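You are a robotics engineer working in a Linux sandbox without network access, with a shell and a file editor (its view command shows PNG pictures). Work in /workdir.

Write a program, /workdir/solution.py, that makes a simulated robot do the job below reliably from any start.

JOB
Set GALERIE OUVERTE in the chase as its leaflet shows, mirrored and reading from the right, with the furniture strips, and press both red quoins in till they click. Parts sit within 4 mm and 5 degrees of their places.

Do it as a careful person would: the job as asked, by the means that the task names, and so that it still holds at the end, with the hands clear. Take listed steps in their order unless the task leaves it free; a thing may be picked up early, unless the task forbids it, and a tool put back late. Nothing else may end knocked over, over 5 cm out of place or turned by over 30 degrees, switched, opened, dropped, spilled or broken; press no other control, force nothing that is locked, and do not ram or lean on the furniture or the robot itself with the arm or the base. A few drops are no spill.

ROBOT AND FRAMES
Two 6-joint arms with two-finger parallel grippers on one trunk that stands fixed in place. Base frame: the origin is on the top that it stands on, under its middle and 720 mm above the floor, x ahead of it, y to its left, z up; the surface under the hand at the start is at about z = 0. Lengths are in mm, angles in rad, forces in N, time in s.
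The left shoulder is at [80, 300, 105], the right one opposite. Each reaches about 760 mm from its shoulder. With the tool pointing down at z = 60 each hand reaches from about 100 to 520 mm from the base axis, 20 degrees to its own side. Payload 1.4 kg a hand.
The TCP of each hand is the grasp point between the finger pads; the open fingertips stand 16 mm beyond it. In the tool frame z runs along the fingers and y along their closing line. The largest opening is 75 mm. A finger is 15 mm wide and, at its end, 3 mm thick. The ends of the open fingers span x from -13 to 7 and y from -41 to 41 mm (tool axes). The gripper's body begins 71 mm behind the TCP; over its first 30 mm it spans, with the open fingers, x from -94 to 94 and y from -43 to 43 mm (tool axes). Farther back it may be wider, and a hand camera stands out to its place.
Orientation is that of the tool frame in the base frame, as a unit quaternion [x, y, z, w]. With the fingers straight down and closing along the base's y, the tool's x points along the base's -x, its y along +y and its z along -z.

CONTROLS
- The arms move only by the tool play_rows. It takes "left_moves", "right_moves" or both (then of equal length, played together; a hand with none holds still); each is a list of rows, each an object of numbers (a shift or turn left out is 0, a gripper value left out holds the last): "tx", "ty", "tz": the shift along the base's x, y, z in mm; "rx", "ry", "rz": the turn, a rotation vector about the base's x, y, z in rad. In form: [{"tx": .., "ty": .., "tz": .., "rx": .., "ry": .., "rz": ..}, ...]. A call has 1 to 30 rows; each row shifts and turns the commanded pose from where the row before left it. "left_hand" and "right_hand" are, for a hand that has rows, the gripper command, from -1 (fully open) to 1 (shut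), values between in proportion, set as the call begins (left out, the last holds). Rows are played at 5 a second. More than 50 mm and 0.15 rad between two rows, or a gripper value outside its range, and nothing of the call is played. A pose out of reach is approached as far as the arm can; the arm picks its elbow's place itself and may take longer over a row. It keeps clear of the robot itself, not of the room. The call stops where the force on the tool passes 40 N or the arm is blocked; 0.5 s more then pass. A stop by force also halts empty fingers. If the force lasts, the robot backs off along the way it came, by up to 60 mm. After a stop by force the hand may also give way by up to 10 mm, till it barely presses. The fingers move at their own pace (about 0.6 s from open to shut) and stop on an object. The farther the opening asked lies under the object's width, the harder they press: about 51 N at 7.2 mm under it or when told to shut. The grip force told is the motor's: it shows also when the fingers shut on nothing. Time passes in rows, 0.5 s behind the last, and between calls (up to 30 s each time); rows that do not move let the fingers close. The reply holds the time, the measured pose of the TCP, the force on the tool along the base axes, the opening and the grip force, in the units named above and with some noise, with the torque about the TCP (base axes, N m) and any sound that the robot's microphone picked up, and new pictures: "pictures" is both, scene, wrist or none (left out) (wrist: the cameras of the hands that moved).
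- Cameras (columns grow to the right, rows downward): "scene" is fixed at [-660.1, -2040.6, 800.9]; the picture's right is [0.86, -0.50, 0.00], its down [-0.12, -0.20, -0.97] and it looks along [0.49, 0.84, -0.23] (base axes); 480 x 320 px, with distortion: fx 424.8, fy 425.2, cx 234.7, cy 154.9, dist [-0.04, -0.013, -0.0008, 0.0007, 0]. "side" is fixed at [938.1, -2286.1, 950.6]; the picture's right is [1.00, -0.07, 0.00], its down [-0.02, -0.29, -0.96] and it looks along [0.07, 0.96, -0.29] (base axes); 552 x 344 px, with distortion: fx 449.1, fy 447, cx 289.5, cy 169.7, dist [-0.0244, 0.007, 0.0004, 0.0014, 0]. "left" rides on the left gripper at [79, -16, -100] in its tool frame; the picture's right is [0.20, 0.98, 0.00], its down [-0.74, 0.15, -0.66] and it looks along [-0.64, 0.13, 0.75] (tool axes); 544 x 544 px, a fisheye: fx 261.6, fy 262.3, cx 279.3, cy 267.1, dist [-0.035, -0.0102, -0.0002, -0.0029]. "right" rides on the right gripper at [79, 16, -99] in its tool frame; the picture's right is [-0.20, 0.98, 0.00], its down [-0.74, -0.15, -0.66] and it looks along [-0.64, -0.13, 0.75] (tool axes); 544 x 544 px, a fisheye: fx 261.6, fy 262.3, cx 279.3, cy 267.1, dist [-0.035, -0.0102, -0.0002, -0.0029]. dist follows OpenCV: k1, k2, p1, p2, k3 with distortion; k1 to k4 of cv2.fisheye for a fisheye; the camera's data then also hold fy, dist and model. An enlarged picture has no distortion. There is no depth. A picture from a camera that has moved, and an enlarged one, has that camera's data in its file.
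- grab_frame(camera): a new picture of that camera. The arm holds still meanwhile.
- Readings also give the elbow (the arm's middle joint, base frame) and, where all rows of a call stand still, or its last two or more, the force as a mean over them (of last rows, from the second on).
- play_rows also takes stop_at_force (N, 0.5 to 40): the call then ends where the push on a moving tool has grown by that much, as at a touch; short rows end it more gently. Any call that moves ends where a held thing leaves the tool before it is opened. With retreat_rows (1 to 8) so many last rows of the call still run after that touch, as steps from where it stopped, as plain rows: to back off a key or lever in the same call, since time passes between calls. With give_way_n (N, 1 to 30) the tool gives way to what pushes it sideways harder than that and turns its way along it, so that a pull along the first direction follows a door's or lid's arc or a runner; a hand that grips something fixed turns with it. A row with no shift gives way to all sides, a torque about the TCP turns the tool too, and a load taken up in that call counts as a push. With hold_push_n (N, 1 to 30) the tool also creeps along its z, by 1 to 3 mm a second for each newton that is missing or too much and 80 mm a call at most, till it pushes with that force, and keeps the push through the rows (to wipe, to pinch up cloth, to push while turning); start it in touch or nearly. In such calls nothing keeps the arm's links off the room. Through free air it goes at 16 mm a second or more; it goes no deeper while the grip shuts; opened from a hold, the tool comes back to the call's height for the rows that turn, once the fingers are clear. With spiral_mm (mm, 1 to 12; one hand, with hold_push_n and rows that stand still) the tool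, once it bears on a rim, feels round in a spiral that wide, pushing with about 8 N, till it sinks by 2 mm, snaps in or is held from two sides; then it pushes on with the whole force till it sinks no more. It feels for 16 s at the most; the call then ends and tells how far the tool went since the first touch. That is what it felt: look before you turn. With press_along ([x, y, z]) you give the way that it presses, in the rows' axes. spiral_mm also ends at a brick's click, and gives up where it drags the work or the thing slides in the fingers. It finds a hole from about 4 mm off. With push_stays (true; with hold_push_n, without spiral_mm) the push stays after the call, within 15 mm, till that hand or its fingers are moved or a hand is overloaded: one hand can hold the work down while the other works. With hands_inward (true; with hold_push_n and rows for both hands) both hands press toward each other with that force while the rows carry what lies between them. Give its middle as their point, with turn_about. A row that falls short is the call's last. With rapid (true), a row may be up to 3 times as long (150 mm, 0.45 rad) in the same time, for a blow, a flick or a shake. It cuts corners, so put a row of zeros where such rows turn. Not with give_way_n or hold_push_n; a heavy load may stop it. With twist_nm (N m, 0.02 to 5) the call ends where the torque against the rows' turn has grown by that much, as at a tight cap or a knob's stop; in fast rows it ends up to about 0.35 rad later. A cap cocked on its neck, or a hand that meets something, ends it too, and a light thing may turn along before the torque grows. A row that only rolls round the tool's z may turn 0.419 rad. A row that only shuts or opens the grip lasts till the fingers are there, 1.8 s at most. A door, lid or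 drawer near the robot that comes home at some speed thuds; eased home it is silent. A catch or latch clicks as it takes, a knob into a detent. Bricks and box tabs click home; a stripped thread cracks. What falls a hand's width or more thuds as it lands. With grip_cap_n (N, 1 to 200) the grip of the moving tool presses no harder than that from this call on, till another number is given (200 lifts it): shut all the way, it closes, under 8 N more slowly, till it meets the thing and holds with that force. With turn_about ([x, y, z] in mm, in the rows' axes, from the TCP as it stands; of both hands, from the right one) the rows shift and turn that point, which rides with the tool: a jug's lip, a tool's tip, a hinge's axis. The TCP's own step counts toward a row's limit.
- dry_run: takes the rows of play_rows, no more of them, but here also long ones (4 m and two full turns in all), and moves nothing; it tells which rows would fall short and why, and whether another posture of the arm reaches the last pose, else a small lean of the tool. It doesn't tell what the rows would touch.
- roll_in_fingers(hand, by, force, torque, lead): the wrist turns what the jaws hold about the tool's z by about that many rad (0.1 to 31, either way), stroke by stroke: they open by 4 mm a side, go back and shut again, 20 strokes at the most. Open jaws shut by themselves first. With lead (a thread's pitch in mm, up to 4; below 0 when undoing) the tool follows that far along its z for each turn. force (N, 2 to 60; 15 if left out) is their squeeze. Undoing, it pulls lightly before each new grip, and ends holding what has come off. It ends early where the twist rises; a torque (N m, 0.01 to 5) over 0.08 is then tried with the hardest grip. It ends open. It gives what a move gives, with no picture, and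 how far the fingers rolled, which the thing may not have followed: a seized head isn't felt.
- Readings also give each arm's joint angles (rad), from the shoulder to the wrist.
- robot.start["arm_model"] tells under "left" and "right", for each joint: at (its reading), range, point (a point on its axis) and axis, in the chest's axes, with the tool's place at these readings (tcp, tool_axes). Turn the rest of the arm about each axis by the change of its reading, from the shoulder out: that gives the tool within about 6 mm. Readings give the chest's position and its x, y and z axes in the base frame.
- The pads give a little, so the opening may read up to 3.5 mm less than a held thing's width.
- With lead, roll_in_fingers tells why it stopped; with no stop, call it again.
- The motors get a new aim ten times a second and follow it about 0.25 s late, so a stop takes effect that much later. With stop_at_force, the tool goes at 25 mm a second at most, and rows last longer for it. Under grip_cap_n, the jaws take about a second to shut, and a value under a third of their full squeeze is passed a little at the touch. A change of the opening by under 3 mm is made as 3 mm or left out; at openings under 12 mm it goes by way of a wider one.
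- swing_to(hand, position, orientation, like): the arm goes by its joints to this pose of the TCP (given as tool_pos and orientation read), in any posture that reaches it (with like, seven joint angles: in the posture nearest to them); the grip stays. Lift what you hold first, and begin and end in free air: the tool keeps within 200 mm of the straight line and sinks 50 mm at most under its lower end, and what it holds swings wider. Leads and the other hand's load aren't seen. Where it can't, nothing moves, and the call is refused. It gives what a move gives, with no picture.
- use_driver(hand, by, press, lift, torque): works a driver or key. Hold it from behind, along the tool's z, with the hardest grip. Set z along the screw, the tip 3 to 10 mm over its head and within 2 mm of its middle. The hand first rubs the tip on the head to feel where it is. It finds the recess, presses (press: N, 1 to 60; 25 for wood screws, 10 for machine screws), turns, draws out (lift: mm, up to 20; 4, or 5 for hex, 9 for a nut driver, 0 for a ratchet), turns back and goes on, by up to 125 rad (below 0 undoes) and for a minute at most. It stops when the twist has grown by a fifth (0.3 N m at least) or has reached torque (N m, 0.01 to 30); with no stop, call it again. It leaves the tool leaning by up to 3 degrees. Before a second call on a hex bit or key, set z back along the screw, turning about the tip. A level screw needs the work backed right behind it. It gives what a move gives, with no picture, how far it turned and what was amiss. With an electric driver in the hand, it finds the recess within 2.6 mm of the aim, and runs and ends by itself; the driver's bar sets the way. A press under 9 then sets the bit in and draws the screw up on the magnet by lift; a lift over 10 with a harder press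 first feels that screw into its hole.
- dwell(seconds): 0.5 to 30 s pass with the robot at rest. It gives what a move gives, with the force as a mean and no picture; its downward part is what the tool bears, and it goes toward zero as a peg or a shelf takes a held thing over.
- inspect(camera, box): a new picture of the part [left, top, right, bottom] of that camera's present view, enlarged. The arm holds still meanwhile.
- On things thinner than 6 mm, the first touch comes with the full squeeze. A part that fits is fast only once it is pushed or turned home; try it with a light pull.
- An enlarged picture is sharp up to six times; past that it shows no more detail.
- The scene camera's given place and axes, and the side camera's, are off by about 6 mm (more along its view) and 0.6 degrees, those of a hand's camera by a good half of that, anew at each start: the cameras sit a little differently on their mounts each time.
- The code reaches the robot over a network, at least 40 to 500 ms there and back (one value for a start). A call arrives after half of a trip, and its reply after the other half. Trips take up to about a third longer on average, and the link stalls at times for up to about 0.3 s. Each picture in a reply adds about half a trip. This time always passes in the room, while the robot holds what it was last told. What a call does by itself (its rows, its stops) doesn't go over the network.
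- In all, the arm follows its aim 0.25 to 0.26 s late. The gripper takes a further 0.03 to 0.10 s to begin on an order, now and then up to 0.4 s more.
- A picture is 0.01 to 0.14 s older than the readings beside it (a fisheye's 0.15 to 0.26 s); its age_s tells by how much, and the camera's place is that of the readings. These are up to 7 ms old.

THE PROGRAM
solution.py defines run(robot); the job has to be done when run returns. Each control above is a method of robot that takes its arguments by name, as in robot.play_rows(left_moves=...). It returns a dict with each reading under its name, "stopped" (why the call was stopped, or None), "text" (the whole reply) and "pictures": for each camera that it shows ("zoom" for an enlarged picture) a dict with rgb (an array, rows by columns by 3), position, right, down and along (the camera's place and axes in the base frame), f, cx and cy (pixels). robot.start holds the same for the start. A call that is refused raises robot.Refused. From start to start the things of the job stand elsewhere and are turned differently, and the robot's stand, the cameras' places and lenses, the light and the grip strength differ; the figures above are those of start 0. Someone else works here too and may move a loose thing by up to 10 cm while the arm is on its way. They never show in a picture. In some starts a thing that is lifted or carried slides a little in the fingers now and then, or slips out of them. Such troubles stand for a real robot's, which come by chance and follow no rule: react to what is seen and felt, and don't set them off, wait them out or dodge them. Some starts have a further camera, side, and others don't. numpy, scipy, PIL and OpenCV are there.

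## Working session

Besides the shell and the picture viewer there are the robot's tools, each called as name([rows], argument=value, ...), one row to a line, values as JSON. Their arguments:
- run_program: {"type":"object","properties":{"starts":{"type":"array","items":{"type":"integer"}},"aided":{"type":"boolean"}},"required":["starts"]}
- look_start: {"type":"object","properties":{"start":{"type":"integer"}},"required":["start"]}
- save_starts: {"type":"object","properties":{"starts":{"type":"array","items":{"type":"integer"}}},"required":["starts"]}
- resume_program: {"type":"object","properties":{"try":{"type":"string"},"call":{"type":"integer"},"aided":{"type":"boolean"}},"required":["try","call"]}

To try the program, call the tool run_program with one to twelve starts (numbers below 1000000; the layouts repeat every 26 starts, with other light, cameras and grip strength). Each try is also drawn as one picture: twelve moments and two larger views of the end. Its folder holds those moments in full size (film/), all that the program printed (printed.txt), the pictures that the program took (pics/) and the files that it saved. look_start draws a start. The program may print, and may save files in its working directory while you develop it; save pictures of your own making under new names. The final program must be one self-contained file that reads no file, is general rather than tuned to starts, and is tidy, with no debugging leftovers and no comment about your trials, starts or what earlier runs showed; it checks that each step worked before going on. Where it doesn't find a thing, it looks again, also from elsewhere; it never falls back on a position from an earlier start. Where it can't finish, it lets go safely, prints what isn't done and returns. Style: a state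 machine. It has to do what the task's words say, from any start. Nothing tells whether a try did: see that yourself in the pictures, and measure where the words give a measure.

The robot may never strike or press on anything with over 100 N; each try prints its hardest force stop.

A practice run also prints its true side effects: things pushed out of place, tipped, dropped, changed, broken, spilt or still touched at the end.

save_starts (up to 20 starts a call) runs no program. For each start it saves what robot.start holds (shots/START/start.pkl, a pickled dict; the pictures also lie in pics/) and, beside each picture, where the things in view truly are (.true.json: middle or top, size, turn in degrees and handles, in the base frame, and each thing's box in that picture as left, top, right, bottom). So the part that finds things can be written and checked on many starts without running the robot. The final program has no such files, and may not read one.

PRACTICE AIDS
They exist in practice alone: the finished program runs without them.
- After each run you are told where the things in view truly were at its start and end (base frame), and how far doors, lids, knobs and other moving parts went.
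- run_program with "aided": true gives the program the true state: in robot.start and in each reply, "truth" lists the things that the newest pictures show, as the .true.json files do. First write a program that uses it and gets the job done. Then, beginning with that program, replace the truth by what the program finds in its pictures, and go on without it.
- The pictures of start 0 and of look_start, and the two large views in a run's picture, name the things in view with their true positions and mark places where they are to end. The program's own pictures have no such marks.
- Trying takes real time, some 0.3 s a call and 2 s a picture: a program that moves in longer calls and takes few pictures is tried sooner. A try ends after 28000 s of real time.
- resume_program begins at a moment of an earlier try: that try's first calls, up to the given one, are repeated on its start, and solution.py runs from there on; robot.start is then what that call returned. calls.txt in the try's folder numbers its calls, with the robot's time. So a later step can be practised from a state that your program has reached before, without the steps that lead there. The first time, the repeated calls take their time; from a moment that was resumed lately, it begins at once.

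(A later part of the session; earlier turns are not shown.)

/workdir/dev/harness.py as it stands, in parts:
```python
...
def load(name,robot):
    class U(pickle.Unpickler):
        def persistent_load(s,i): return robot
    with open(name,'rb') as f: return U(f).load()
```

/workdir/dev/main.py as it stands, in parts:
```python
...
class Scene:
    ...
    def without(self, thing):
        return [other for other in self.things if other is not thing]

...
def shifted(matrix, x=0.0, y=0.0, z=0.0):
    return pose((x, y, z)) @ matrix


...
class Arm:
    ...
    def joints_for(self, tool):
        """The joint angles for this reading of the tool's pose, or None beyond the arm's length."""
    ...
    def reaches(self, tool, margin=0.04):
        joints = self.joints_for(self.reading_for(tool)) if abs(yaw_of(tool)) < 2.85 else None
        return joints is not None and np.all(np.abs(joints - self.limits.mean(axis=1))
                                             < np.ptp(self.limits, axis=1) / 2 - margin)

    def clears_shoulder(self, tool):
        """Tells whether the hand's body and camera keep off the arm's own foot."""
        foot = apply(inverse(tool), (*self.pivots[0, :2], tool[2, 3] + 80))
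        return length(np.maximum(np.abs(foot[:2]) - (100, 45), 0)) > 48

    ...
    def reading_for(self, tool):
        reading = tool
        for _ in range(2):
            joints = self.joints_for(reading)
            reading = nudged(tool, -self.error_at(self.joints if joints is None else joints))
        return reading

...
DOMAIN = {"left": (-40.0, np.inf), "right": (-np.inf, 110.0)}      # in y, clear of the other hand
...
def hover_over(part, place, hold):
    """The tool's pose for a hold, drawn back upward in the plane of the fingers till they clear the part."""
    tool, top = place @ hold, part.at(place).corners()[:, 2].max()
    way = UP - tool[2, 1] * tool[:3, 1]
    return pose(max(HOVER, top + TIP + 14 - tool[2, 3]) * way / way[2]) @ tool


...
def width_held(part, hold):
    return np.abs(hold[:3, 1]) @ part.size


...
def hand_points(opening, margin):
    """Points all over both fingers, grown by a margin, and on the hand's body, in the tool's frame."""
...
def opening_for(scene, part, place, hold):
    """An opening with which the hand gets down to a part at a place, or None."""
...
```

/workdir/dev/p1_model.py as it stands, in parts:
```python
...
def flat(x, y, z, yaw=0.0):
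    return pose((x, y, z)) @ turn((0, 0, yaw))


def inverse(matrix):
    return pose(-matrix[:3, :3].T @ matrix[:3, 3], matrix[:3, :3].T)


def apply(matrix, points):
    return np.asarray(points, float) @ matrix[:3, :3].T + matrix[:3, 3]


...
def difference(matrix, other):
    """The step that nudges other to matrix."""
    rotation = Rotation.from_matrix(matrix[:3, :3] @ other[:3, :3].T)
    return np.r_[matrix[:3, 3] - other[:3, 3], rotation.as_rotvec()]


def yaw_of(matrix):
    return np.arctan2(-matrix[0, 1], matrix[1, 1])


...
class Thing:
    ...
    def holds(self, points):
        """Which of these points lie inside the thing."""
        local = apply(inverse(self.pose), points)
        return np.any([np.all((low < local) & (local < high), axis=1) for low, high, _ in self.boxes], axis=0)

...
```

```bash
cd /workdir/dev; cat p2_vision.py
```

```text
# ---------------------------------------------------------------------------- pictures

TIP = 16.0
# Sections of a finger: height in the tool's z, its span in x, and its thickness in front.
FINGER = ((TIP, -5.9, 6.2, 2.6), (-10.0, -26.2, 6.2, 7.2), (-35.0, -43.0, 7.5, 20.0),
          (-56.0, -52.0, 9.0, 33.0), (-72.0, -52.0, 12.0, 33.0))
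PALM = np.array([(x, y, z) for x in (-55, 14) for y in (-70, -20, 20, 70) for z in (-69, -100, -150)])


def finger_corners(section, side, opening):
    height, back, front, thickness = section
    return [(x, side * (opening / 2 + y), height)
            for x, y in ((back, 0), (front, 0), (front, thickness), (back, 2.6))]


def camera_pose(picture):
    axes = np.array([picture["right"], picture["down"], picture["along"]]).T
    return pose(picture["position"], Rotation.from_matrix(axes).as_matrix())


def tone(rgb):
    """Brightness, redness and greenness on a log scale, where a colour cast is only an offset."""
    red, green, blue = np.moveaxis(np.log(np.maximum(rgb, 0) + 10.0), -1, 0)
    return np.stack([(red + green + blue) / 3, red - blue, green - (red + blue) / 2], axis=-1)


PALETTE_TONE = tone(PALETTE)
# How the scatter of an edge's change in brightness, redness and greenness grows with each of them.
EDGE_SCATTER = np.array([(0.45, 0.25, 0.06), (0.12, 0.42, 0.12), (0.1, 0.1, 0.4)])


def square_grid(centre, count, cell):
    steps = np.arange(-count, count + 1) * cell
    return centre + np.stack(np.meshgrid(steps, steps, 0, indexing="ij"), axis=-1)[:, :, 0]


class View:
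    """A hand camera's fisheye picture, with the camera's pose in the board's frame."""

    def __init__(self, picture, camera, mount, opening):
        self.picture, self.pose = picture, camera
        self.rgb = picture["rgb"].astype(np.float32)
        self.focal = np.array([picture["f"], picture["fy"]])
        self.middle = np.array([picture["cx"], picture["cy"]])
        self.lens = picture["dist"]
        self.clear = self._clear_pixels(mount, opening)
        self.rgb *= self._white_balance()

    @property
    def eye(self):
        return self.pose[:3, 3]

    def _bend(self, angle):
        k, square = self.lens, angle * angle
        return 1 + square * (k[0] + square * (k[1] + square * (k[2] + square * k[3])))

    def pixels_of(self, local):
        radius = np.hypot(local[:, 0], local[:, 1]) + 1e-9
        angle = np.minimum(np.arctan2(radius, local[:, 2]), 1.3)
        scale = angle * self._bend(angle) / radius
        return local[:, :2] * scale[:, None] * self.focal + self.middle

    def project(self, points):
        return self.pixels_of(apply(inverse(self.pose), points))

    def rays(self, pixels):
        plane = (pixels - self.middle) / self.focal
        angle = radius = np.hypot(plane[:, 0], plane[:, 1]) + 1e-9
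        for _ in range(6):
            angle = radius / self._bend(np.minimum(angle, 1.3))
        return np.c_[plane * (np.sin(angle) / radius)[:, None], np.cos(angle)] @ self.pose[:3, :3].T

    def _clear_pixels(self, mount, opening):
        """Marks the pixels that show the room, and not the hand or the lens's dark rim."""
        rows, columns = self.rgb.shape[:2]
        clear = np.zeros((rows, columns), np.uint8)
        cv2.circle(clear, tuple(int(v) for v in np.round(self.middle)), min(rows, columns) // 2 - 6, 1, -1)
        clear[:3], clear[-3:], clear[:, :3], clear[:, -3:] = 0, 0, 0, 0
        solids = [finger_corners(a, side, opening) + finger_corners(b, side, opening)
                  for side in (-1, 1) for a, b in zip(FINGER, FINGER[1:])]
        for solid in solids + [PALM]:
            hull = cv2.convexHull(np.round(self.pixels_of(apply(inverse(mount), solid))).astype(np.int32))
            cv2.fillConvexPoly(clear, hull, 0)
        return cv2.erode(clear, np.ones((7, 7), np.uint8))

    def _white_balance(self):
        """Gains for the three channels that give the board its usual colour."""
        pixels = self.project(square_grid((*self.eye[:2], BOARD_TOP), 50, 5.0).reshape(-1, 3))
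        colours = self.colours_at(pixels[None])[0, self.is_clear(pixels)]
        usual = seen = PALETTE[MATERIAL["board"]]
        for share in (1.0, 0.7, 0.5, 0.5):
            alike = np.all(np.abs(tone(colours) - tone(seen)) < share * np.array([0.9, 0.4, 0.2]), axis=1)
            if alike.sum() > 100:
                seen = np.median(colours[alike], axis=0)
        return usual / seen

    def is_clear(self, pixels):
        cell = np.round(np.clip(pixels, 0, np.array(self.clear.shape[::-1]) - 1)).astype(int)
        return self.clear[cell[..., 1], cell[..., 0]] > 0

    def colours_at(self, pixels):
        pixels = pixels.astype(np.float32)
        return cv2.remap(self.rgb, pixels[..., 0], pixels[..., 1], cv2.INTER_LINEAR)


def mount_by_fingers(view, mount, opening):
    """The camera's pose on the tool, shifted until the fingers' outline lies on their picture."""
    lines = []
    for side in (-1, 1):
        tip, middle, root = (np.array(finger_corners(section, side, opening)) for section in FINGER[:3])
        outline = [root[0], middle[0], tip[0], tip[1], tip[2], middle[2]][::side]
        spacings = (4.0, 2.5, 2.0, 0.25, 1.5)[::side]
        lines += [points_along(a, b, spacing, 0.4) for a, b, spacing in zip(outline, outline[1:], spacings)]
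    points, tangents = (np.vstack(column) for column in zip(*lines))
    local = apply(inverse(mount), points)
    along = view.pixels_of(local + 0.3 * tangents @ mount[:3, :3]) - view.pixels_of(local)
    normals = along[:, ::-1] * (1, -1) / np.linalg.norm(along, axis=1)[:, None]
    shift = np.zeros(3)
    for span, step, width in ((10.0, 1.0, 1.5), (1.2, 0.2, 0.8)):
        steps = np.arange(-span, span + 0.01, step)
        shifts = shift + np.stack(np.meshgrid(steps, steps, 1.5 * steps), axis=-1).reshape(-1, 3)
        pixels = view.pixels_of((local + shifts[:, None]).reshape(-1, 3)).reshape(len(shifts), -1, 2)
        outside, inside = (view.colours_at(pixels + k * width * normals).max(axis=2) for k in (1, -1))
        shift = shifts[np.minimum(outside - inside, 70).sum(axis=1).argmax()]
    return mount @ pose(-shift)


def expected_edges(view, things, wanted):
    """The visible edge points of the wanted things, with the change of tone across each."""
    owner = np.concatenate([np.full(len(thing.points), index) for index, thing in enumerate(wanted)])
    lengthwise = np.concatenate([np.abs(thing.tangents[:, 1]) > 0.7 for thing in wanted])
    points, tangents = (np.vstack(column) for column in zip(*(thing.edges_from(view.eye) for thing in wanted)))
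    pixels = view.project(points)
    along = view.project(points + 0.5 * tangents) - pixels
    stretch = np.linalg.norm(along, axis=1) + 1e-9
    normals = along[:, ::-1] * (1, -1) / stretch[:, None]
    keep = view.is_clear(pixels) & (stretch > 0.15)
    owner, lengthwise, points, pixels, normals, stretch = (
        a[keep] for a in (owner, lengthwise, points, pixels, normals, stretch))
    offset = points - view.eye
    reach = np.linalg.norm(offset, axis=1)
    rays = [offset / reach[:, None]] + [view.rays(pixels + s * normals) for s in (-0.3, 0.3, -1.6, 1.6, -3.6, 3.6)]
    distance, _, colour = (a.reshape(7, -1) for a in cast(things, view.eye, np.vstack(rays)))
    at, beside, beyond = colour[1:3], colour[3:5], colour[5:]
    change = PALETTE_TONE[beside[1]] - PALETTE_TONE[beside[0]]
    contrast = np.linalg.norm(change / (0.3, 0.12, 0.08), axis=1)
    keep = (distance[0] > reach - 0.7) & (contrast > 1.1) & (at[0] != at[1]) & np.all(at // 2 == beside // 2, axis=0)
    edge_on = np.any((at % 2 == 1) & (at // 2 != MATERIAL["ink"] // 2) & (at != beyond), axis=0)
    weight = np.minimum(stretch * 2.5, 1.0) * np.minimum(contrast / 3, 1.0) * np.where(edge_on, 0.25, 1.0)
    return tuple(a[keep] for a in (owner, lengthwise, points, pixels, normals, change, weight))


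def find_edges(view, pixels, normals, change, radius, count=3):
    """Searches along each normal for steps of the expected kind; gives their offsets and merits."""
    offsets = np.arange(-radius - 2, radius + 2.01, 0.5)
    line = pixels[:, None] + offsets[None, :, None] * normals[:, None]
    side = normals[:, None, ::-1] * (0.8, -0.8)
    profile = sum(view.colours_at(line + k * side) for k in (-1, 0, 1)) / 3
    tones = tone(profile)
    seen = tones[:, 8:] - tones[:, :-8]
    spread = (0.25, 0.07, 0.05) + np.abs(change) @ EDGE_SCATTER
    direction = change / spread ** 2
    response = np.einsum("nsk,nk->ns", seen, direction) / np.einsum("nk,nk->n", change, direction)[:, None]
    mismatch = (((seen - change[:, None]) / spread[:, None]) ** 2).sum(axis=2)
    per_channel = direction @ np.array([(1 / 3, 1 / 3, 1 / 3), (1, 0, -1), (-0.5, 1, -0.5)])
    slope = (profile[:, 6:-2] + profile[:, 5:-3] - profile[:, 3:-5] - profile[:, 2:-6])
    step = profile[:, 8:] - profile[:, :-8]
    axis = step + 0.5 * step * (per_channel[:, None] * step > 0)
    sharp = np.einsum("nsk,nsk->ns", slope, axis) / (np.linalg.norm(axis, axis=2) + 1e-6)
    before, here, after = sharp[:, :-2], sharp[:, 1:-1], sharp[:, 2:]
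    peak = (here >= before) & (here > after) & (response[:, 1:-1] > 0.3) & view.is_clear(line[:, 5:-5])
    merit = peak * np.minimum(response[:, 1:-1], 1.0) / (1 + mismatch[:, 1:-1] / 4)
    place = offsets[5:-5] + 0.25 * (before - after) / np.minimum(before - 2 * here + after, -1e-6)
    best = np.argsort(-merit, axis=1)[:, :count]
    return np.take_along_axis(place, best, axis=1), np.take_along_axis(merit, best, axis=1)


class Found(NamedTuple):
    """How many of a thing's edge points are in sight, and the share of them that the picture shows:
    of all, and of the lengthwise or the crosswise ones, whichever is less."""
    sight: float = 0.0
    share: float = 0.0
    both_ways: float = 0.0


def fit(view, things, spreads, radii=(10, 6, 3, 2)):
    """Moves the view and the things in spreads so that the things' edges meet those in the picture.

    spreads gives, for the view and for each thing that is to be used, how far it may be off in
    x, y, z and about these axes (0 for what is known).  Gives what was found of each thing.
    """
    used = [thing for thing in things if thing in spreads]
    movers = [view] + used
    starts = [mover.pose for mover in movers]
    stiffness = 1 / np.maximum(np.concatenate([spreads[mover] for mover in movers]), 1e-6) ** 2
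    for radius in radii:
        owner, lengthwise, points, pixels, normals, change, weight = expected_edges(view, things, used)
        if len(owner) < 5:
            return {thing: Found() for thing in used}
        owner = owner + 1
        place, merit = find_edges(view, pixels, normals, change, radius)
        frames = np.array([mover.pose for mover in movers])[owner]
        local = np.einsum("nji,nj->ni", frames[:, :3, :3], points - frames[:, :3, 3])
        rows = np.arange(len(owner))
        for scale in np.geomspace(0.6 * radius, max(0.25 * radius, 0.6), 4):
            frames = np.array([mover.pose for mover in movers])[owner]
            lever = np.einsum("nij,nj->ni", frames[:, :3, :3], local)
            points = lever + frames[:, :3, 3]
            now = view.project(points)
            gaps = place - np.einsum("nk,nk->n", now - pixels, normals)[:, None]
            liking = merit / (1 + (gaps / scale) ** 2) ** 2
            choice = liking.argmax(axis=1)
            gap, trust = gaps[rows, choice], liking[rows, choice] * weight / scale ** 2
            pull = np.stack([np.einsum("nk,nk->n", view.project(points + 0.1 * axis) - now, normals) * 10
                             for axis in np.eye(3)], axis=1)
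            jacobian = np.zeros((len(owner), len(movers), 6))
            jacobian[:, 0] = -np.c_[pull, np.cross(points - view.eye, pull)]
            jacobian[rows, owner] = np.c_[pull, np.cross(lever, pull)]
            jacobian = jacobian.reshape(len(owner), -1)
            drift = np.concatenate([difference(mover.pose, start) for mover, start in zip(movers, starts)])
            step = np.linalg.solve((jacobian.T * trust) @ jacobian + np.diag(stiffness),
                                   jacobian.T @ (trust * gap) - stiffness * drift)
            for mover, part in zip(movers, step.reshape(-1, 6)):
                mover.pose = nudged(mover.pose, part)
    found = (np.abs(gap) < 1.0) & (merit[rows, choice] > 0.15)
    sight, hits = (np.bincount(2 * owner + lengthwise, amount, 2 * len(movers)).reshape(-1, 2)
                   for amount in (weight, weight * found))
    shares = hits.sum(axis=1) / np.maximum(sight.sum(axis=1), 1e-6)
    both_ways = ((hits + 4 * shares[:, None]) / (sight + 4)).min(axis=1)
    return dict(zip(used, map(Found, sight.sum(axis=1)[1:], shares[1:], both_ways[1:])))
```

```bash
cd /workdir/dev; cat p2b_detect.py; cat harness.py; cat dig2.sh dig3.sh
```

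```text
# ---------------------------------------------------------------------------- finding things

MODELS = {kind: Thing(kind) for kind in ("board", "chase", *LETTER_WIDTH, *BAR_SIZE)}
TWO_WAYS_ALIKE = ("board", "O", "I", *BAR_SIZE)
HALF_TURN = turn(np.pi * UP)
SHARP_RANGE = 340.0
# How far a pose may be off in x, y, z and about these axes.
KNOWN = np.zeros(6)
GRIPPED = np.array([0.4, 0.4, 0.4, 0.006, 0.006, 0.006])
RESTING = np.array([0.7, 0.7, 0.0, 0.0, 0.0, 0.012])
SLID = np.array([4.0, 4.0, 0.0, 0.0, 0.0, 0.1])
LEANING = np.array([4.0, 4.0, 0.5, 0.15, 0.15, 0.1])
TUMBLED = np.array([5.0, 5.0, 5.0, 0.15, 0.15, 0.15])
CAMERA = np.array([3.0, 3.0, 3.0, 0.02, 0.02, 0.02])


class Patch:
    """A square of a picture as seen from above, with how much better each colour of the palette
    explains each of its cells than the known things do."""

    def __init__(self, view, things, centre, radius, cell):
        self.eye, self.cell = view.eye, cell
        self.points = square_grid(centre, int(radius / cell), cell)
        shape = self.points.shape[:2]
        self.rays = (self.points - self.eye) / np.linalg.norm(self.points - self.eye, axis=2, keepdims=True)
        pixels = view.project(self.points.reshape(-1, 3)).reshape(*shape, 2)
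        errors = (tone(view.colours_at(pixels)) - PALETTE_TONE[:, None, None]) / (0.33, 0.11, 0.06)
        self.known = cast(things, self.eye, self.rays.reshape(-1, 3))[2].reshape(shape)
        # Where nothing is known there may be anything, so a colour that doesn't fit counts less there.
        most = np.where(self.known == MATERIAL["table"], 5, 12)
        misfit = np.minimum((errors ** 2).sum(axis=3), most).astype(np.float32)
        self.gains = (np.take_along_axis(misfit, self.known[None], axis=0) - misfit) * view.is_clear(pixels)

    def match(self, thing, reach):
        """Shifts a thing from the patch's middle to where it gains most; gives the gain and the thing."""
        border = int(reach / self.cell)
        rays = self.rays[border:-border, border:-border]
        distance, colour = (a.reshape(rays.shape[:2]) for a in thing.hit(self.eye, rays.reshape(-1, 3)))
        scores = sum(cv2.matchTemplate(self.gains[index], np.float32((colour == index) & (distance < np.inf)),
                                       cv2.TM_CCORR) for index in np.unique(colour[distance < np.inf]))
        shift = (np.array(np.unravel_index(scores.argmax(), scores.shape)) - border) * self.cell
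        return scores.max() * self.cell ** 2, thing.at(pose((*shift, 0)) @ thing.pose)


def best_matches(view, things, candidates, reach):
    """Tries candidates that stand at one spot; gives (gain, thing) pairs, the best first."""
    size = max(length(thing.size) for thing in candidates)
    patch = Patch(view, things, candidates[0].centre, size / 2 + 15 + reach, max(1.5, size / 100))
    return sorted((patch.match(thing, reach) for thing in candidates), key=lambda pair: -pair[0])


def search(view, things, kinds, foot, reach):
    """The few things of these kinds, standing near foot, that best explain the picture, with their gains."""
    step = np.pi / (12 if kinds[0] in LETTER_WIDTH else 24)
    candidates = [MODELS[kind].at(flat(*foot, yaw)) for kind in kinds
                  for yaw in np.arange(-np.pi / 2, (0.5 if kind in TWO_WAYS_ALIKE else 1.5) * np.pi - 0.01, step)]
    matches, results = best_matches(view, things, candidates, reach), []
    for gain, thing in matches:
        if len(results) == 4 or (results and gain < 0.7 * matches[0][0]):
            break
        if not any(is_alike(thing, other) for _, other in results):
            for angle, near in ((step / 2, reach / 2), (step / 5, reach / 4)):
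                turned = [thing.at(nudged(thing.pose, np.r_[np.zeros(5), k * angle])) for k in (0, -1, 1)]
                gain, thing = best_matches(view, things, turned, max(near, 3))[0]
            results.append((gain, thing))
    return results


def search_fallen(view, things, kind, centre, reach):
    """The few poses, of any attitude, in which a part near centre best explains the picture."""
    if "strip" in kind:
        ups, yaws = [(0, slope, 1) for slope in np.arange(-0.45, 0.5, 0.15)], np.arange(24) * np.pi / 24
    else:
        ups = [up for up in itertools.product(range(-2, 3), repeat=3) if np.abs(up).max() == 2]
        yaws = np.arange(16) * np.pi / 8
    candidates = [MODELS[kind].centred(turn(yaw * UP) @ raising(up), centre) for up in ups for yaw in yaws]
    results = []
    for gain, thing in best_matches(view, things, candidates, reach):
        if len(results) == 6:
            break
        if not any(is_alike(thing, other) for _, other in results):
            for angle in (0.5 * yaws[1], 0.25 * yaws[1], 0.15 * yaws[1]):
                steps = angle * np.r_[[np.zeros(3)], np.eye(3), -np.eye(3)]
                turned = [thing.centred(turn(step) @ thing.pose, thing.centre) for step in steps]
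                gain, thing = best_matches(view, things, turned, 4)[0]
            results.append((gain, thing))
    return results


def is_alike(thing, other):
    """Tells whether two things are of one kind and face about the same way."""
    ways = (thing.pose, thing.pose @ HALF_TURN) if thing.kind in TWO_WAYS_ALIKE else (thing.pose,)
    return thing.kind == other.kind and any(length(difference(way, other.pose)[3:]) < 0.5 for way in ways)


def corners_in_sight(view, thing):
    corners = thing.corners().reshape(4, 2, 3).mean(axis=1)
    return view.is_clear(view.project(corners)) & (np.linalg.norm(corners - view.eye, axis=1) < 1.3 * SHARP_RANGE)


def camera_over_board(view):
    """The camera's pose in the board's own frame, or None unless a corner of the board shows."""
    as_read = view.pose
    for tilt in ((0, 0), (0, 0.09), (0, -0.09), (0.09, 0), (-0.09, 0)):
        view.pose = nudged(as_read, np.r_[0, 0, 0, tilt, 0])
        _, board = search(view, [], ["board"], (*view.eye[:2], 0), 450)[0]
        spreads = {view: np.array([0, 0, 8, 0.07, 0.07, 0]), board: 5 * SLID}
        found = fit(view, [board], spreads, (30, 20, 12, 8, 5, 3, 2))[board]
        if found.sight > 50 and found.both_ways > 0.75 and corners_in_sight(view, board).any():
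            return inverse(board.pose) @ view.pose
    return None


def strange_spots(view, things, anywhere=False):
    """The points and the area of each patch that the known things don't explain, on the bare board
    and the chase or anywhere."""
    patch = Patch(view, things, (*view.eye[:2], BOARD_TOP + 10), 270, 3.0)
    bare = np.isin(patch.known, (MATERIAL["board"], MATERIAL["iron"]))
    near = np.linalg.norm(patch.points - view.eye, axis=2) < SHARP_RANGE
    odd = np.uint8((patch.gains[MATERIAL["wood"]:].max(axis=0) > (4 if anywhere else 5)) & (bare | anywhere) & near)
    odd = cv2.morphologyEx(cv2.morphologyEx(odd, cv2.MORPH_OPEN, np.ones((2, 2))), cv2.MORPH_CLOSE, np.ones((3, 3)))
    count, labels = cv2.connectedComponents(odd)
    blobs = sorted((patch.points[labels == label] for label in range(1, count)), key=len, reverse=True)
    return [(blob, len(blob) * patch.cell ** 2) for blob in blobs if len(blob) > 30]


def height_under(things, point):
    return 200.0 - cast(things, np.array([*point[:2], 200.0]), np.array([[0.0, 0.0, -1.0]]))[0][0]


def best_fit(view, things, thing, guesses, enough=0.7):
    """Fits a thing from each guess of its pose, spread and handicap until one suits well; keeps the best."""
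    outcomes = []
    for start, spread, handicap in guesses:
        thing.pose = start
        found = fit(view, things + [thing], {view: KNOWN, thing: spread}, (9, 6, 3, 2))[thing]
        outcomes.append(((found.share + found.both_ways) / 2 - handicap, found, thing.pose))
        if outcomes[-1][0] > enough:
            break
    _, found, thing.pose = max(outcomes, key=lambda outcome: outcome[0])
    return found


def flat_or_leaning(view, thing):
    """Guesses for a thing that looks as if it stood flat at its place, but may lean on something."""
    to_eye = (view.eye - thing.centre) / (view.eye - thing.centre)[2]
    return [(pose(lift * to_eye) @ thing.pose, spread, handicap)
            for lift, spread, handicap in ((0, SLID, 0), (1.5, LEANING, 0.1), (7, LEANING, 0.2))]


def lying_or_tumbled(view, things, thing):
    """Guesses for a fallen thing: on a face on what is under it, or just as it looks."""
    to_eye = (view.eye - thing.centre) / (view.eye - thing.centre)[2]
    level = thing.centred(laid_flat(thing.pose), thing.centre)
    lift = height_under(things, thing.centre) - level.foot[2]
    return [(pose(lift * to_eye) @ level.pose, SLID, 0.1), (thing.pose, TUMBLED, 0.15)]


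def identify(view, things, foot, families, fallen=(), least_gain=1.5):
    """The thing that stands near foot, by its colours and its edges, or None if none shows clearly.

    families gives lists of kinds of like size, each with how far its middle may lie from foot.
    fallen gives further candidates, as search_fallen does.
    """
    results = [(gain, thing, flat_or_leaning(view, thing))
               for kinds, reach in families for gain, thing in search(view, things, kinds, foot, reach)]
    results += [(gain, thing, lying_or_tumbled(view, things, thing)) for gain, thing in fallen]
    best_gain, rated = max(gain for gain, _, _ in results), []
    for gain, thing, guesses in results:
        if gain > max(0.5 * best_gain, least_gain * thing.size[0] * thing.size[1]):
            found = best_fit(view, things, thing, guesses)
            rated.append((gain * found.share, found, thing))
    merit, found, thing = max(rated, key=lambda rating: rating[0], default=(0.0, Found(), None))
    if found.sight < 25 or found.both_ways < 0.5:
        return None
    has_rival = any(rating > 0.9 * merit and not is_alike(thing, other) for rating, _, other in rated)
    return None if has_rival and thing.is_letter and not quarters_of(thing.pose) else thing


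# ---------------------------------------------------------------------------- the scene

# Kinds of like size, and how far their middle may lie from that of the patch that shows of them.
PART_FAMILIES = ((list(LETTER_WIDTH), 18), (["quoin"], 18), (["short strip"], 50), (["long strip"], 80))


def overlap(outline, other):
    hulls = [cv2.convexHull(np.float32(points[:, :2])) for points in (outline, other)]
    return cv2.intersectConvexConvex(*hulls)[0]


class Scene:
    """What is known of the board, the chase, the loose parts and the parts that are set."""

    def __init__(self, board):
        self.board, self.chase, self.loose, self.set = board, None, [], []
        self.chase_was, self.unexplained = None, []

    @property
    def things(self):
        return [self.board] + self.loose + ([self.chase] + self.set if self.chase else [])

    def without(self, thing):
        return [other for other in self.things if other is not thing]

    def locate(self, view, held):
        """Fits the view and the things in it; gives what fit gives, or None if they don't agree."""
        starts = {mover: mover.pose for mover in self.things + [view]}
        outcomes = []
        for doubt, radii in ((1, (12, 9, 6, 4, 2)), (3, (28, 18, 12, 9, 6, 4, 2))):
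            spreads = {**dict.fromkeys(self.things, RESTING), self.board: KNOWN, view: doubt * CAMERA}
            found = fit(view, self.things + held, spreads, radii)
            agreed = sum(sight * share for sight, share, _ in found.values() if share > 0.55)
            outcomes.append((agreed, found, {mover: mover.pose for mover in starts}))
            for mover, start in starts.items():
                mover.pose = start
            if agreed > 0.7 * sum(each.sight for each in found.values()):
                break
        agreed, found, poses = max(outcomes, key=lambda outcome: outcome[0])
        if agreed < 50:
            return None
        view.pose = poses[view]
        for thing, (sight, share, _) in found.items():
            if sight > 15 and share > 0.5 and length(thing.centre - view.eye) < SHARP_RANGE:
                thing.pose = poses[thing]
        return found

    def may_be_there(self, view, held, part):
        """Tells whether the colours at a part's place look more like the part than like its absence."""
        return best_matches(view, self.without(part) + held, [part], 3)[0][0] > 0.5 * part.size[0] * part.size[1]

    def forget_missing(self, view, held, found):
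        """Drops the chase and the loose parts that are not where they were."""
        def is_amiss(thing, sight, share):
            is_near = length(thing.centre - view.eye) < SHARP_RANGE
            return is_near and found[thing].sight > sight and found[thing].both_ways < share
        self.loose = [part for part in self.loose
                      if not is_amiss(part, 30, 0.35) or self.may_be_there(view, held, part)]
        if self.chase and is_amiss(self.chase, 200, 0.25):
            self.chase, self.chase_was = None, self.chase.pose

    def fallen_at(self, view, spot, kind):
        """How a part that has fallen on the known things may lie, if it is what shows at a spot."""
        ray = (spot - view.eye) / length(spot - view.eye)
        centre = view.eye + ray * (cast(self.things, view.eye, ray[None])[0][0] + 14 / ray[2])
        reach = next(reach for kinds, reach in PART_FAMILIES if kind in kinds)
        return search_fallen(view, self.things, kind, centre, reach)

    def discover(self, view, held, lost=None):
        """Adds the things that show whole in the view and are not yet known.

        lost is a kind of part that is also sought off the board, on other things and fallen over.
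        """
        for points, area in strange_spots(view, self.things + held, bool(lost)):
            spot = points.mean(axis=0)
            is_known = any(length((spot - part.centre)[:2]) < 12 for part in self.loose + self.set)
            if (is_known and not lost) or apply(inverse(self.board.pose), spot)[0] > BOARD_SIZE[0] / 2:
                continue
            foot = (*spot[:2], height_under(self.things, spot))
            if area < 7000:
                fallen = self.fallen_at(view, spot, lost) if lost else []
                part = identify(view, self.things + held, foot, PART_FAMILIES, fallen, 2.0 if lost else 1.5)
                if part and corners_in_sight(view, part).all() and not any(map(part.fills, self.set)):
                    self.add(part)
                    lost = None if part.kind == lost else lost
            elif not self.chase:
                chase = identify(view, self.things + held, foot, [(["chase"], 120)])
                if chase and corners_in_sight(view, chase).sum() >= 2:
                    self.chase = chase
                    for part in self.set:
                        part.pose = chase.pose @ inverse(self.chase_was) @ part.pose
        hidden_rim = square_grid(0, 1, 20.0).reshape(-1, 1, 3)
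        self.unexplained = [np.vstack(points + hidden_rim) for points, _ in strange_spots(view, self.things + held)]

    def add(self, part):
        """Takes in a part, in place of any that was thought to stand there."""
        self.loose = [other for other in self.loose if not part.fills(other)] + [part]

    def forget(self, part):
        self.loose = [other for other in self.loose if other is not part]

    def is_free(self, outline, but=None):
        """Tells whether the board is bare within an outline, but for one thing."""
        taken = [thing.corners() for thing in self.without(but)[1:]] + self.unexplained
        return not any(overlap(outline, other) > 0 for other in taken)

    def is_clear(self, points, but):
        """Tells whether points keep off the table, the leaflets behind the board and all things but one."""
        x, _, z = apply(inverse(self.board.pose), points).T
        if np.any((z < 0) | (x > LEAFLET_FOOT + LEAFLET_SLOPE * z)):
            return False
        return not any(thing.holds(points).any() for thing in self.without(but))


import sys,pickle,time,os
sys.path.insert(0,'/workdir/dev')
import numpy as np, cv2
class Proxy:
    """counts calls, keeps a log"""
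    def __init__(s,robot,n=0): s._r=robot; s.n=n; s.start=robot.start; s.Refused=robot.Refused; s.t=robot.start.get('time_s',0)
    def __getattr__(s,k):
        f=getattr(s._r,k)
        def g(**kw):
            r=f(**kw); s.n+=1; s.t=r.get('time_s',s.t)
            if r.get('stopped') or 'out of reach' in r['text']: print('   !! call',s.n,k,'STOPPED',r['stopped'],[l for l in r['text'].split('\n') if 'reach' in l])
            for l in r['text'].split('\n'):
                if 'heard' in l.lower(): print('   !! call',s.n,l,r.get('right_contact_force'))
            s.last=r
            return r
        return g
def dump(obj,name,robot):
    class P(pickle.Pickler):
        def persistent_id(s,o): return 'robot' if o is robot else None
    with open(name,'wb') as f: P(f).dump(obj)
def load(name,robot):
    class U(pickle.Unpickler):
        def persistent_load(s,i): return robot
    with open(name,'rb') as f: return U(f).load()
#!/bin/bash
# compact story of a run
for d in "$@"; do echo "=== $d"; python3 - /workdir/runs/$d/log.txt <<'PY'
import sys,re
T=open(sys.argv[1]).read(); T=T[T.index('== CHOOSE'):]; o=[]; c=''
for l in T.split('\n'):
    l=re.sub(r'\s+',' ',l).strip()
    m=re.match(r'== (\w+) c(\d+)',l)
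    if m: c=m[2]
    if l.startswith('route'):
        m=re.match(r'route (\w)\w+ (.*?) \[.*lean (\S+) tilt (\S+) (\S+)',l)
        o.append('%s:%s%s%s'%(m[1],m[2][:5],'' if m[4]=='0.0>0.0' else ' '+m[4],'=>\n' if m[5]=='chase' else '~'))
    elif l.startswith('INJ'): o.append('DROP')
    elif l.startswith('NEW'): o.append('+'+re.sub(r'\. |\.\]|\[ ?',' ',l[4:].split('up')[0])+('' if re.search(r' 1\. ?\]$',l) else l.split('up')[1].replace('. ',' ')))
    elif l.startswith('GONE'): o.append('-'+l[5:].split('[')[0])
    elif l.startswith('== SURVEY'): o.append('SURV'+c)
    elif l.startswith('!!'): o.append(l[:60])
    elif re.match(r'[A-Z_]+: ',l) and 'slipped' not in l: o.append('{c%s %s}'%(c,l))
    elif l.startswith('RESULT'): o.append(l[:50])
print(re.sub(r' +',' ',' '.join(o)))
PY
done
#!/bin/bash
# only the oddities of runs
for d in "$@"; do echo "=== $d: $(/workdir/dev/dig2.sh $d | tail -n +2 | tr '\n' ' ' | sed -E 's/[rl]:[A-Za-z ]{1,5}(~|=>)//g; s/!! call [0-9]+ heard[^]]*\]/snap/g; s/RESULT all done//; s/ +/ /g' | cut -c1-${W:-600}) pushes $(grep -c '^== PUSH' /workdir/runs/$d/log.txt)"; done
```

```bash
cd /workdir/dev; head -12 dbg.py; python3 - <<'EOF'
from harness import *
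from dbg import *
for n in (106,120,136):
    job,state,_=load('/workdir/runs/032_start41004/ck%d_RECOVER.pkl'%n,None)
    arm=job.arm; goal=job.route.goal; hold=M.inverse(arm.grip); part=arm.held
    tool=goal@hold
    hv=M.shifted(M.hover_over(part,goal,hold),z=2)
    print(n,arm.side,part.kind,tool[:3,3].round(1),'dom',M.DOMAIN[arm.side],'shoulder',arm.clears_shoulder(tool),'reach',arm.reaches(tool,0),arm.reaches(hv,0),'open',M.opening_for(job.scene,part,goal,hold), 'yaw',np.degrees(M.yaw_of(tool)).round())
    print('  hold diff',(M.difference(hold,job.route.hold)).round(2), M.opening_for(job.scene,part,goal,job.route.hold))
    for room,margin in ((22,3.),(6,0.)):
        pts=M.apply(tool,M.hand_points(min(M.width_held(part,hold)+room,75),margin))
        print('   ',room,[ (t.kind,int(t.holds(pts).sum())) for t in job.scene.without(part) if t.holds(pts).any()], pts[:,2].min().round(1))
EOF
grep -n -A40 'PUT_ASIDE c10' /workdir/runs/032_start41004/log.txt | head -50 | cut -c1-200
```

```text
import sys, pickle; sys.path.insert(0,'/workdir/dev')
import main as M
from main import *
np.set_printoptions(precision=2,suppress=True,linewidth=200)
def campose(p):
    R=np.array([p['right'],p['down'],p['along']],float).T
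    U,_,V=np.linalg.svd(R); return pose(p['position'],U@V)
def toolpose(r,h): return pose(r[h+'_tool_pos'],Rotation.from_quat(r[h+'_orientation']).as_matrix())
def mkview(e):
    p=list(e['r']['pictures'].values())[0]; C=campose(p); h=e['hand']; Tl=toolpose(e['last'],h)
    m=inverse(Tl)@C; mi=inverse(m); mi[:3,3]={'right':(-1.52,-4.8,129.5),'left':(-3.5,-4.95,124.7)}[h]; v=View(p,C,inverse(mi),e['last'][h+'_grip_width']); v.mount=inverse(mi); v.read=C.copy(); v.tool=Tl; v.q=np.array(e['last'][h+'_joint angles']); v.hand=h
    return v
106 left A [320.3  39.3  32.5] dom (-40.0, inf) shoulder True reach True False open 64.06210532298766 yaw -90.0
  hold diff [ 0.04  0.46 -0.53 -0.   -0.   -0.  ] 64.0
    22 [] 13.4
    6 [] 16.4
120 left A [320.4  39.7  31.8] dom (-40.0, inf) shoulder True reach False False open 64.0225127267054 yaw -90.0
  hold diff [ 0.09  0.83 -1.18 -0.    0.   -0.  ] 64.0
    22 [] 12.8
    6 [] 15.8
136 left A [295.4  37.8  32.7] dom (-40.0, inf) shoulder True reach False False open 64.07912812491665 yaw -90.0
  hold diff [ 0.06 -0.07 -0.25 -0.   -0.   -0.  ] 64.0
    22 [] 13.7
    6 [] 16.7
136:== PUT_ASIDE c103 t192 ('A', 2)
137-    travel c105(1) l err [ 0.1  0.2  2.1 -0.6 -0.3 -0.1] aim-rd [-0.1 -0.2 -2. ] F [-2.2  3.  -0.5] w 41.4
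138-  look c106 n 618 0.95 innov [-0.2 -0.3 -0.9  0.2 -0.1  0.1] 0.4s low: []
139-     held A [90.32  0.65  0.64] [-0.2 -0.1  0.2  0.1  0.3 -0.1]
140-PUT_ASIDE: the place on the board won't do
141-== RECOVER c106 t196 ('A', 2)
142:== PUT_ASIDE c106 t196 ('A', 2)
143-    travel c107(1) l err [-1.4 -0.5  0.   0.7  0.5 -0. ] aim-rd [1.3 0.4 0.1] F [ 1.9 -2.3  0.8] w 41.4
144-  look c108 n 532 0.93 innov [-1.2 -0.7  0.3  0.2  0.  -0.2] 0.3s low: ['A 86 0.59']
145-     held A [86.    0.59  0.58] [-0.1 -0.   0.2  0.   0.2 -0. ]
146-    creep  c110(2) l err [-1.1  0.4 -0.3  0.1 -0.  -0.1] aim-rd [ 1.1 -0.4 -4.3] F [-2.6  0.1  0.2] w 41.4
147-== CHOOSE c112 t204 
148-   route left A [317.  89.] toolyaw -90 open 64 lean 0.00 tilt 0.0>0.0 ('aside', array([320.,  39.]), 0) 0.1s
149-== PICK c112 t204 ('A', 2)
150-    travel c113(1) l err [-0.8  0.2 -0.6 -0.   0.1 -0.3] aim-rd [ 0.7 -0.2  0.5] F [ 0.2  1.3 -1.3] w 64.4
151-  look c114 n 522 0.93 innov [ 1.2  0.5 -0.1 -0.1  0.   0.2] 0.2s low: []
152-     unsure A [104.27   0.69   0.65] [ 0.4  0.7 -0.   0.  -0.  -0.3]
153-    creep  c116(2) l err [-0.7 -0.1 -1.   0.2  0.1  0. ] aim-rd [ 0.7  0.1 -3.9] F [1.1 0.3 1.3] w 64.4
154-== PUT_ASIDE c117 t211 ('A', 2)
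155-    travel c119(1) l err [ 1.2 -0.7  3.3 -0.5 -0.4 -0. ] aim-rd [-1.1  0.6 -3. ] F [-0.2  1.   0.1] w 41.4
156-  look c120 n 631 0.94 innov [ 0.4  0.4 -0.3  0.  -0.   0.1] 0.3s low: ['A 89 0.59']
157-     held A [89.77  0.59  0.58] [-0.4 -0.1  0.1 -0.   0.3 -0. ]
158-PUT_ASIDE: the place on the board won't do
159-== RECOVER c120 t214 ('A', 2)
160-== PUT_ASIDE c120 t214 ('A', 2)
161-    travel c121(1) l err [-1.8 -0.8  0.7  0.6  0.1  0.4] aim-rd [ 1.6  0.7 -0.6] F [ 1.5 -2.6  0.1] w 41.4
162-  look c122 n 509 0.92 innov [-1.2 -1.   0.5  0.1  0.4 -0.4] 0.4s low: ['A 83 0.54']
163-     held A [83.    0.54  0.53] [-0.1 -0.   0.3 -0.   0.3 -0. ]
164-    creep  c124(2) l err [-1.  -0.2  1.   0.1 -0.1 -0. ] aim-rd [ 1.   0.2 -3.9] F [ 0.  -0.6  0.5] w 41.4
165-== CHOOSE c126 t222 
166-   route left A [292.  88.] toolyaw -90 open 64 lean 0.00 tilt 0.0>0.0 ('aside', array([295.,  38.]), 0) 0.1s
167-== PICK c126 t222 ('A', 2)
168-    travel c127(1) l err [-0.5  0.2  0.1 -0.3  0.  -0.2] aim-rd [ 0.4 -0.2 -0.1] F [-0.4  0.8 -1.5] w 64.4
169-  look c128 n 529 0.94 innov [ 1.5  0.6 -0.1 -0.  -0.2  0.3] 0.2s low: []
170-     unsure A [102.26   0.68   0.64] [ 0.4  0.8 -0.   0.  -0.   0.4]
171-    creep  c132(4) l err [-0.3 -0.2 -1.5  0.2  0.2 -0.2] aim-rd [ 1.1 -0.4 -0.7] F [-0.9  0.1 -0.5] w 64.4
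172-== PUT_ASIDE c133 t230 ('A', 2)
173-    travel c135(1) l err [ 0.2 -0.6  2.4 -0.4 -0.3  0.1] aim-rd [-0.2  0.6 -2.2] F [-1.6  2.2 -1. ] w 41.4
174-  look c136 n 537 0.93 innov [ 0.2  0.2  0.  -0.1 -0.   0. ] 0.4s low: []
175-     held A [90.32  0.61  0.52] [-0.3 -0.1  0.1  0.1  0.3 -0.1]
176-PUT_ASIDE: the place on the board won't do
177-== RECOVER c136 t234 ('A', 2)
178-== PUT_ASIDE c136 t234 ('A', 2)
179-    travel c137(1) l err [-1.8 -0.3  1.1  0.3  0.2 -0. ] aim-rd [ 1.6  0.3 -1. ] F [ 3.  -2.4 -0.7] w 41.4
180-  look c138 n 604 0.85 innov [-1.2 -1.2  0.1  0.1  0.  -0.3] 0.4s low: ['R 71 0.52']
181-     held A [86.    0.63  0.61] [-0.1  0.   0.2  0.1  0.2 -0.1]
182-    creep  c140(2) l err [-0.3 -0.5  0.1  0.1 -0.3  0.2] aim-rd [ 1.8  0.4 -3.8] F [ 0.3 -1.7  1.7] w 41.4
```

```bash
cd /workdir/dev; python3 - <<'EOF'
from harness import *
from dbg import *
for n in (106,120,136):
    job,state,_=load('/workdir/runs/032_start41004/ck%d_RECOVER.pkl'%n,None)
    arm=job.arm; goal=job.route.goal; hold=M.inverse(arm.grip); part=arm.held
    for name,h in (('grip',hold),('plan',job.route.hold)):
      tool=goal@h
      hv=M.shifted(M.hover_over(part,goal,h),z=2)
      for t in (tool,hv):
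        j=arm.joints_for(arm.reading_for(t))
        print(n,name,t[:3,3].round(1),j if j is None else j.round(2), None if j is None else (np.ptp(arm.limits,axis=1)/2-np.abs(j-arm.limits.mean(axis=1))).round(2), 'now',arm.joints.round(2))
print(arm.limits)
EOF
```

```text
106 grip [320.3  39.3  32.5] [ 0.86  0.51  1.54  1.06  1.52 -0.71] [2.16 1.55 1.51 0.47 1.48 1.35] now [ 0.86  0.48  1.44  1.19  1.52 -0.71]
106 grip [320.3  39.3  68.5] [0.86 0.49 1.43 1.2  1.52 5.57] [ 2.16  1.57  1.4   0.34  1.48 -3.51] now [ 0.86  0.48  1.44  1.19  1.52 -0.71]
106 plan [320.3  38.9  33. ] [ 0.86  0.51  1.53  1.07  1.52 -0.71] [2.16 1.54 1.5  0.47 1.48 1.35] now [ 0.86  0.48  1.44  1.19  1.52 -0.71]
106 plan [320.3  38.9  69. ] [ 0.86  0.49  1.43  1.2   1.52 -0.71] [2.16 1.57 1.39 0.34 1.48 1.35] now [ 0.86  0.48  1.44  1.19  1.52 -0.71]
120 grip [320.4  39.7  31.8] [0.86 0.51 1.55 1.06 1.52 5.57] [ 2.16  1.55  1.51  0.48  1.48 -3.51] now [ 0.86  0.48  1.43  1.2   1.52 -0.71]
120 grip [320.4  39.7  67.8] [0.86 0.48 1.44 1.19 1.52 5.57] [ 2.16  1.57  1.4   0.34  1.48 -3.51] now [ 0.86  0.48  1.43  1.2   1.52 -0.71]
120 plan [320.3  38.9  33. ] [ 0.86  0.51  1.54  1.07  1.52 -0.71] [2.16 1.55 1.5  0.47 1.48 1.35] now [ 0.86  0.48  1.43  1.2   1.52 -0.71]
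120 plan [320.3  38.9  69. ] [ 0.86  0.49  1.43  1.2   1.52 -0.71] [2.16 1.57 1.39 0.34 1.48 1.35] now [ 0.86  0.48  1.43  1.2   1.52 -0.71]
136 grip [295.4  37.8  32.7] [0.92 0.45 1.63 1.03 1.52 5.63] [ 2.1   1.61  1.43  0.51  1.48 -3.57] now [ 0.92  0.42  1.52  1.17  1.52 -0.65]
136 grip [295.3  37.8  68.7] [0.91 0.42 1.52 1.16 1.52 5.63] [ 2.11  1.63  1.49  0.37  1.48 -3.57] now [ 0.92  0.42  1.52  1.17  1.52 -0.65]
136 plan [295.3  37.9  33. ] [ 0.92  0.46  1.62  1.04  1.52 -0.65] [2.1  1.6  1.43 0.5  1.48 1.41] now [ 0.92  0.42  1.52  1.17  1.52 -0.65]
136 plan [295.3  37.9  69. ] [ 0.91  0.43  1.52  1.17  1.52 -0.65] [2.1  1.63 1.48 0.37 1.48 1.41] now [ 0.92  0.42  1.52  1.17  1.52 -0.65]
[[-2.58  3.02]
 [-1.54  2.06]
 [ 0.03  3.05]
 [-1.54  1.54]
 [ 0.03  3.11]
 [-2.06  2.06]]
```

```bash
cd /workdir/dev; python3 - <<'EOF'
from harness import *
from dbg import *
job,state,_=load('/workdir/runs/032_start41004/ck106_RECOVER.pkl',None)
for s,arm in job.arms.items():
    print(s); print(np.c_[arm.axes,arm.pivots,arm.rest,arm.limits].round(2)); print(arm.rest_tool.round(2))
    for p in ((300,0),(300,300),(300,-300),(300,100),(300,-100)):
      for yaw in (0,1):
        j=arm.joints_for(M.flat(*p,60,yaw)@M.DOWN); print(p,yaw,j if j is None else j.round(2))
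EOF
```

```text
right
[[   0.      0.      1.     60.   -300.     64.2     0.01   -2.58    3.02]
 [  -0.01    1.      0.     80.   -299.8   105.1     0.46   -1.54    2.06]
 [  -0.01    1.      0.    197.9  -299.1   341.3     1.28    0.03    3.05]
 [  -0.01    1.      0.    449.6  -297.5   357.7     1.42   -1.54    1.54]
 [  -1.     -0.01    0.03  486.9  -297.2   282.6     1.56    0.03    3.11]
 [  -0.03    0.01   -1.    446.4  -297.2   248.5     0.01   -2.06    2.06]]
[[  -1.      0.     -0.03  398.6 ]
 [   0.      1.      0.01 -296.2 ]
 [   0.03    0.01   -1.    118.8 ]
 [   0.      0.      0.      1.  ]]
(300, 0) 0 [0.81 0.57 1.35 1.22 1.57 0.81]
(300, 0) 1 [ 0.91  0.63  1.25  1.26  1.57 -0.09]
(300, 300) 0 None
(300, 300) 1 None
(300, -300) 0 [-0.    0.08  2.    1.06  1.57 -0.  ]
(300, -300) 1 [ 0.14  0.01  2.07  1.05  1.57 -0.86]
(300, 100) 0 [0.95 1.02 0.57 1.56 1.57 0.95]
(300, 100) 1 None
(300, -100) 0 [0.61 0.31 1.72 1.11 1.57 0.61]
(300, -100) 1 [ 0.73  0.34  1.68  1.12  1.57 -0.27]
left
[[  0.     0.    -1.    60.   300.    64.2    0.01  -2.58   3.02]
 [  0.01   1.     0.    80.   299.8  105.1    0.45  -1.54   2.06]
 [  0.01   1.     0.   194.   299.1  343.2    1.33   0.03   3.05]
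 [  0.01   1.     0.   446.1  297.4  351.7    1.38  -1.54   1.54]
 [  1.    -0.01  -0.01 484.5  297.2  277.2    1.57   0.03   3.11]
 [  0.01   0.01   1.   444.5  297.3  242.4    0.01  -2.06   2.06]]
[[ -1.    -0.    -0.01 398.6 ]
 [ -0.     1.    -0.01 296.5 ]
 [  0.01  -0.01  -1.   112.1 ]
 [  0.     0.     0.     1.  ]]
(300, 0) 0 [0.81 0.57 1.35 1.22 1.57 0.81]
(300, 0) 1 [0.78 0.41 1.59 1.14 1.57 1.78]
(300, 300) 0 [-0.    0.08  2.    1.06  1.57 -0.  ]
(300, 300) 1 [-0.14  0.01  2.07  1.05  1.57  0.86]
(300, -300) 0 None
(300, -300) 1 None
(300, 100) 0 [0.61 0.31 1.72 1.11 1.57 0.61]
(300, 100) 1 [0.55 0.18 1.89 1.07 1.57 1.55]
(300, -100) 0 [0.95 1.02 0.57 1.56 1.57 0.95]
(300, -100) 1 [0.94 0.73 1.08 1.33 1.57 1.94]
```

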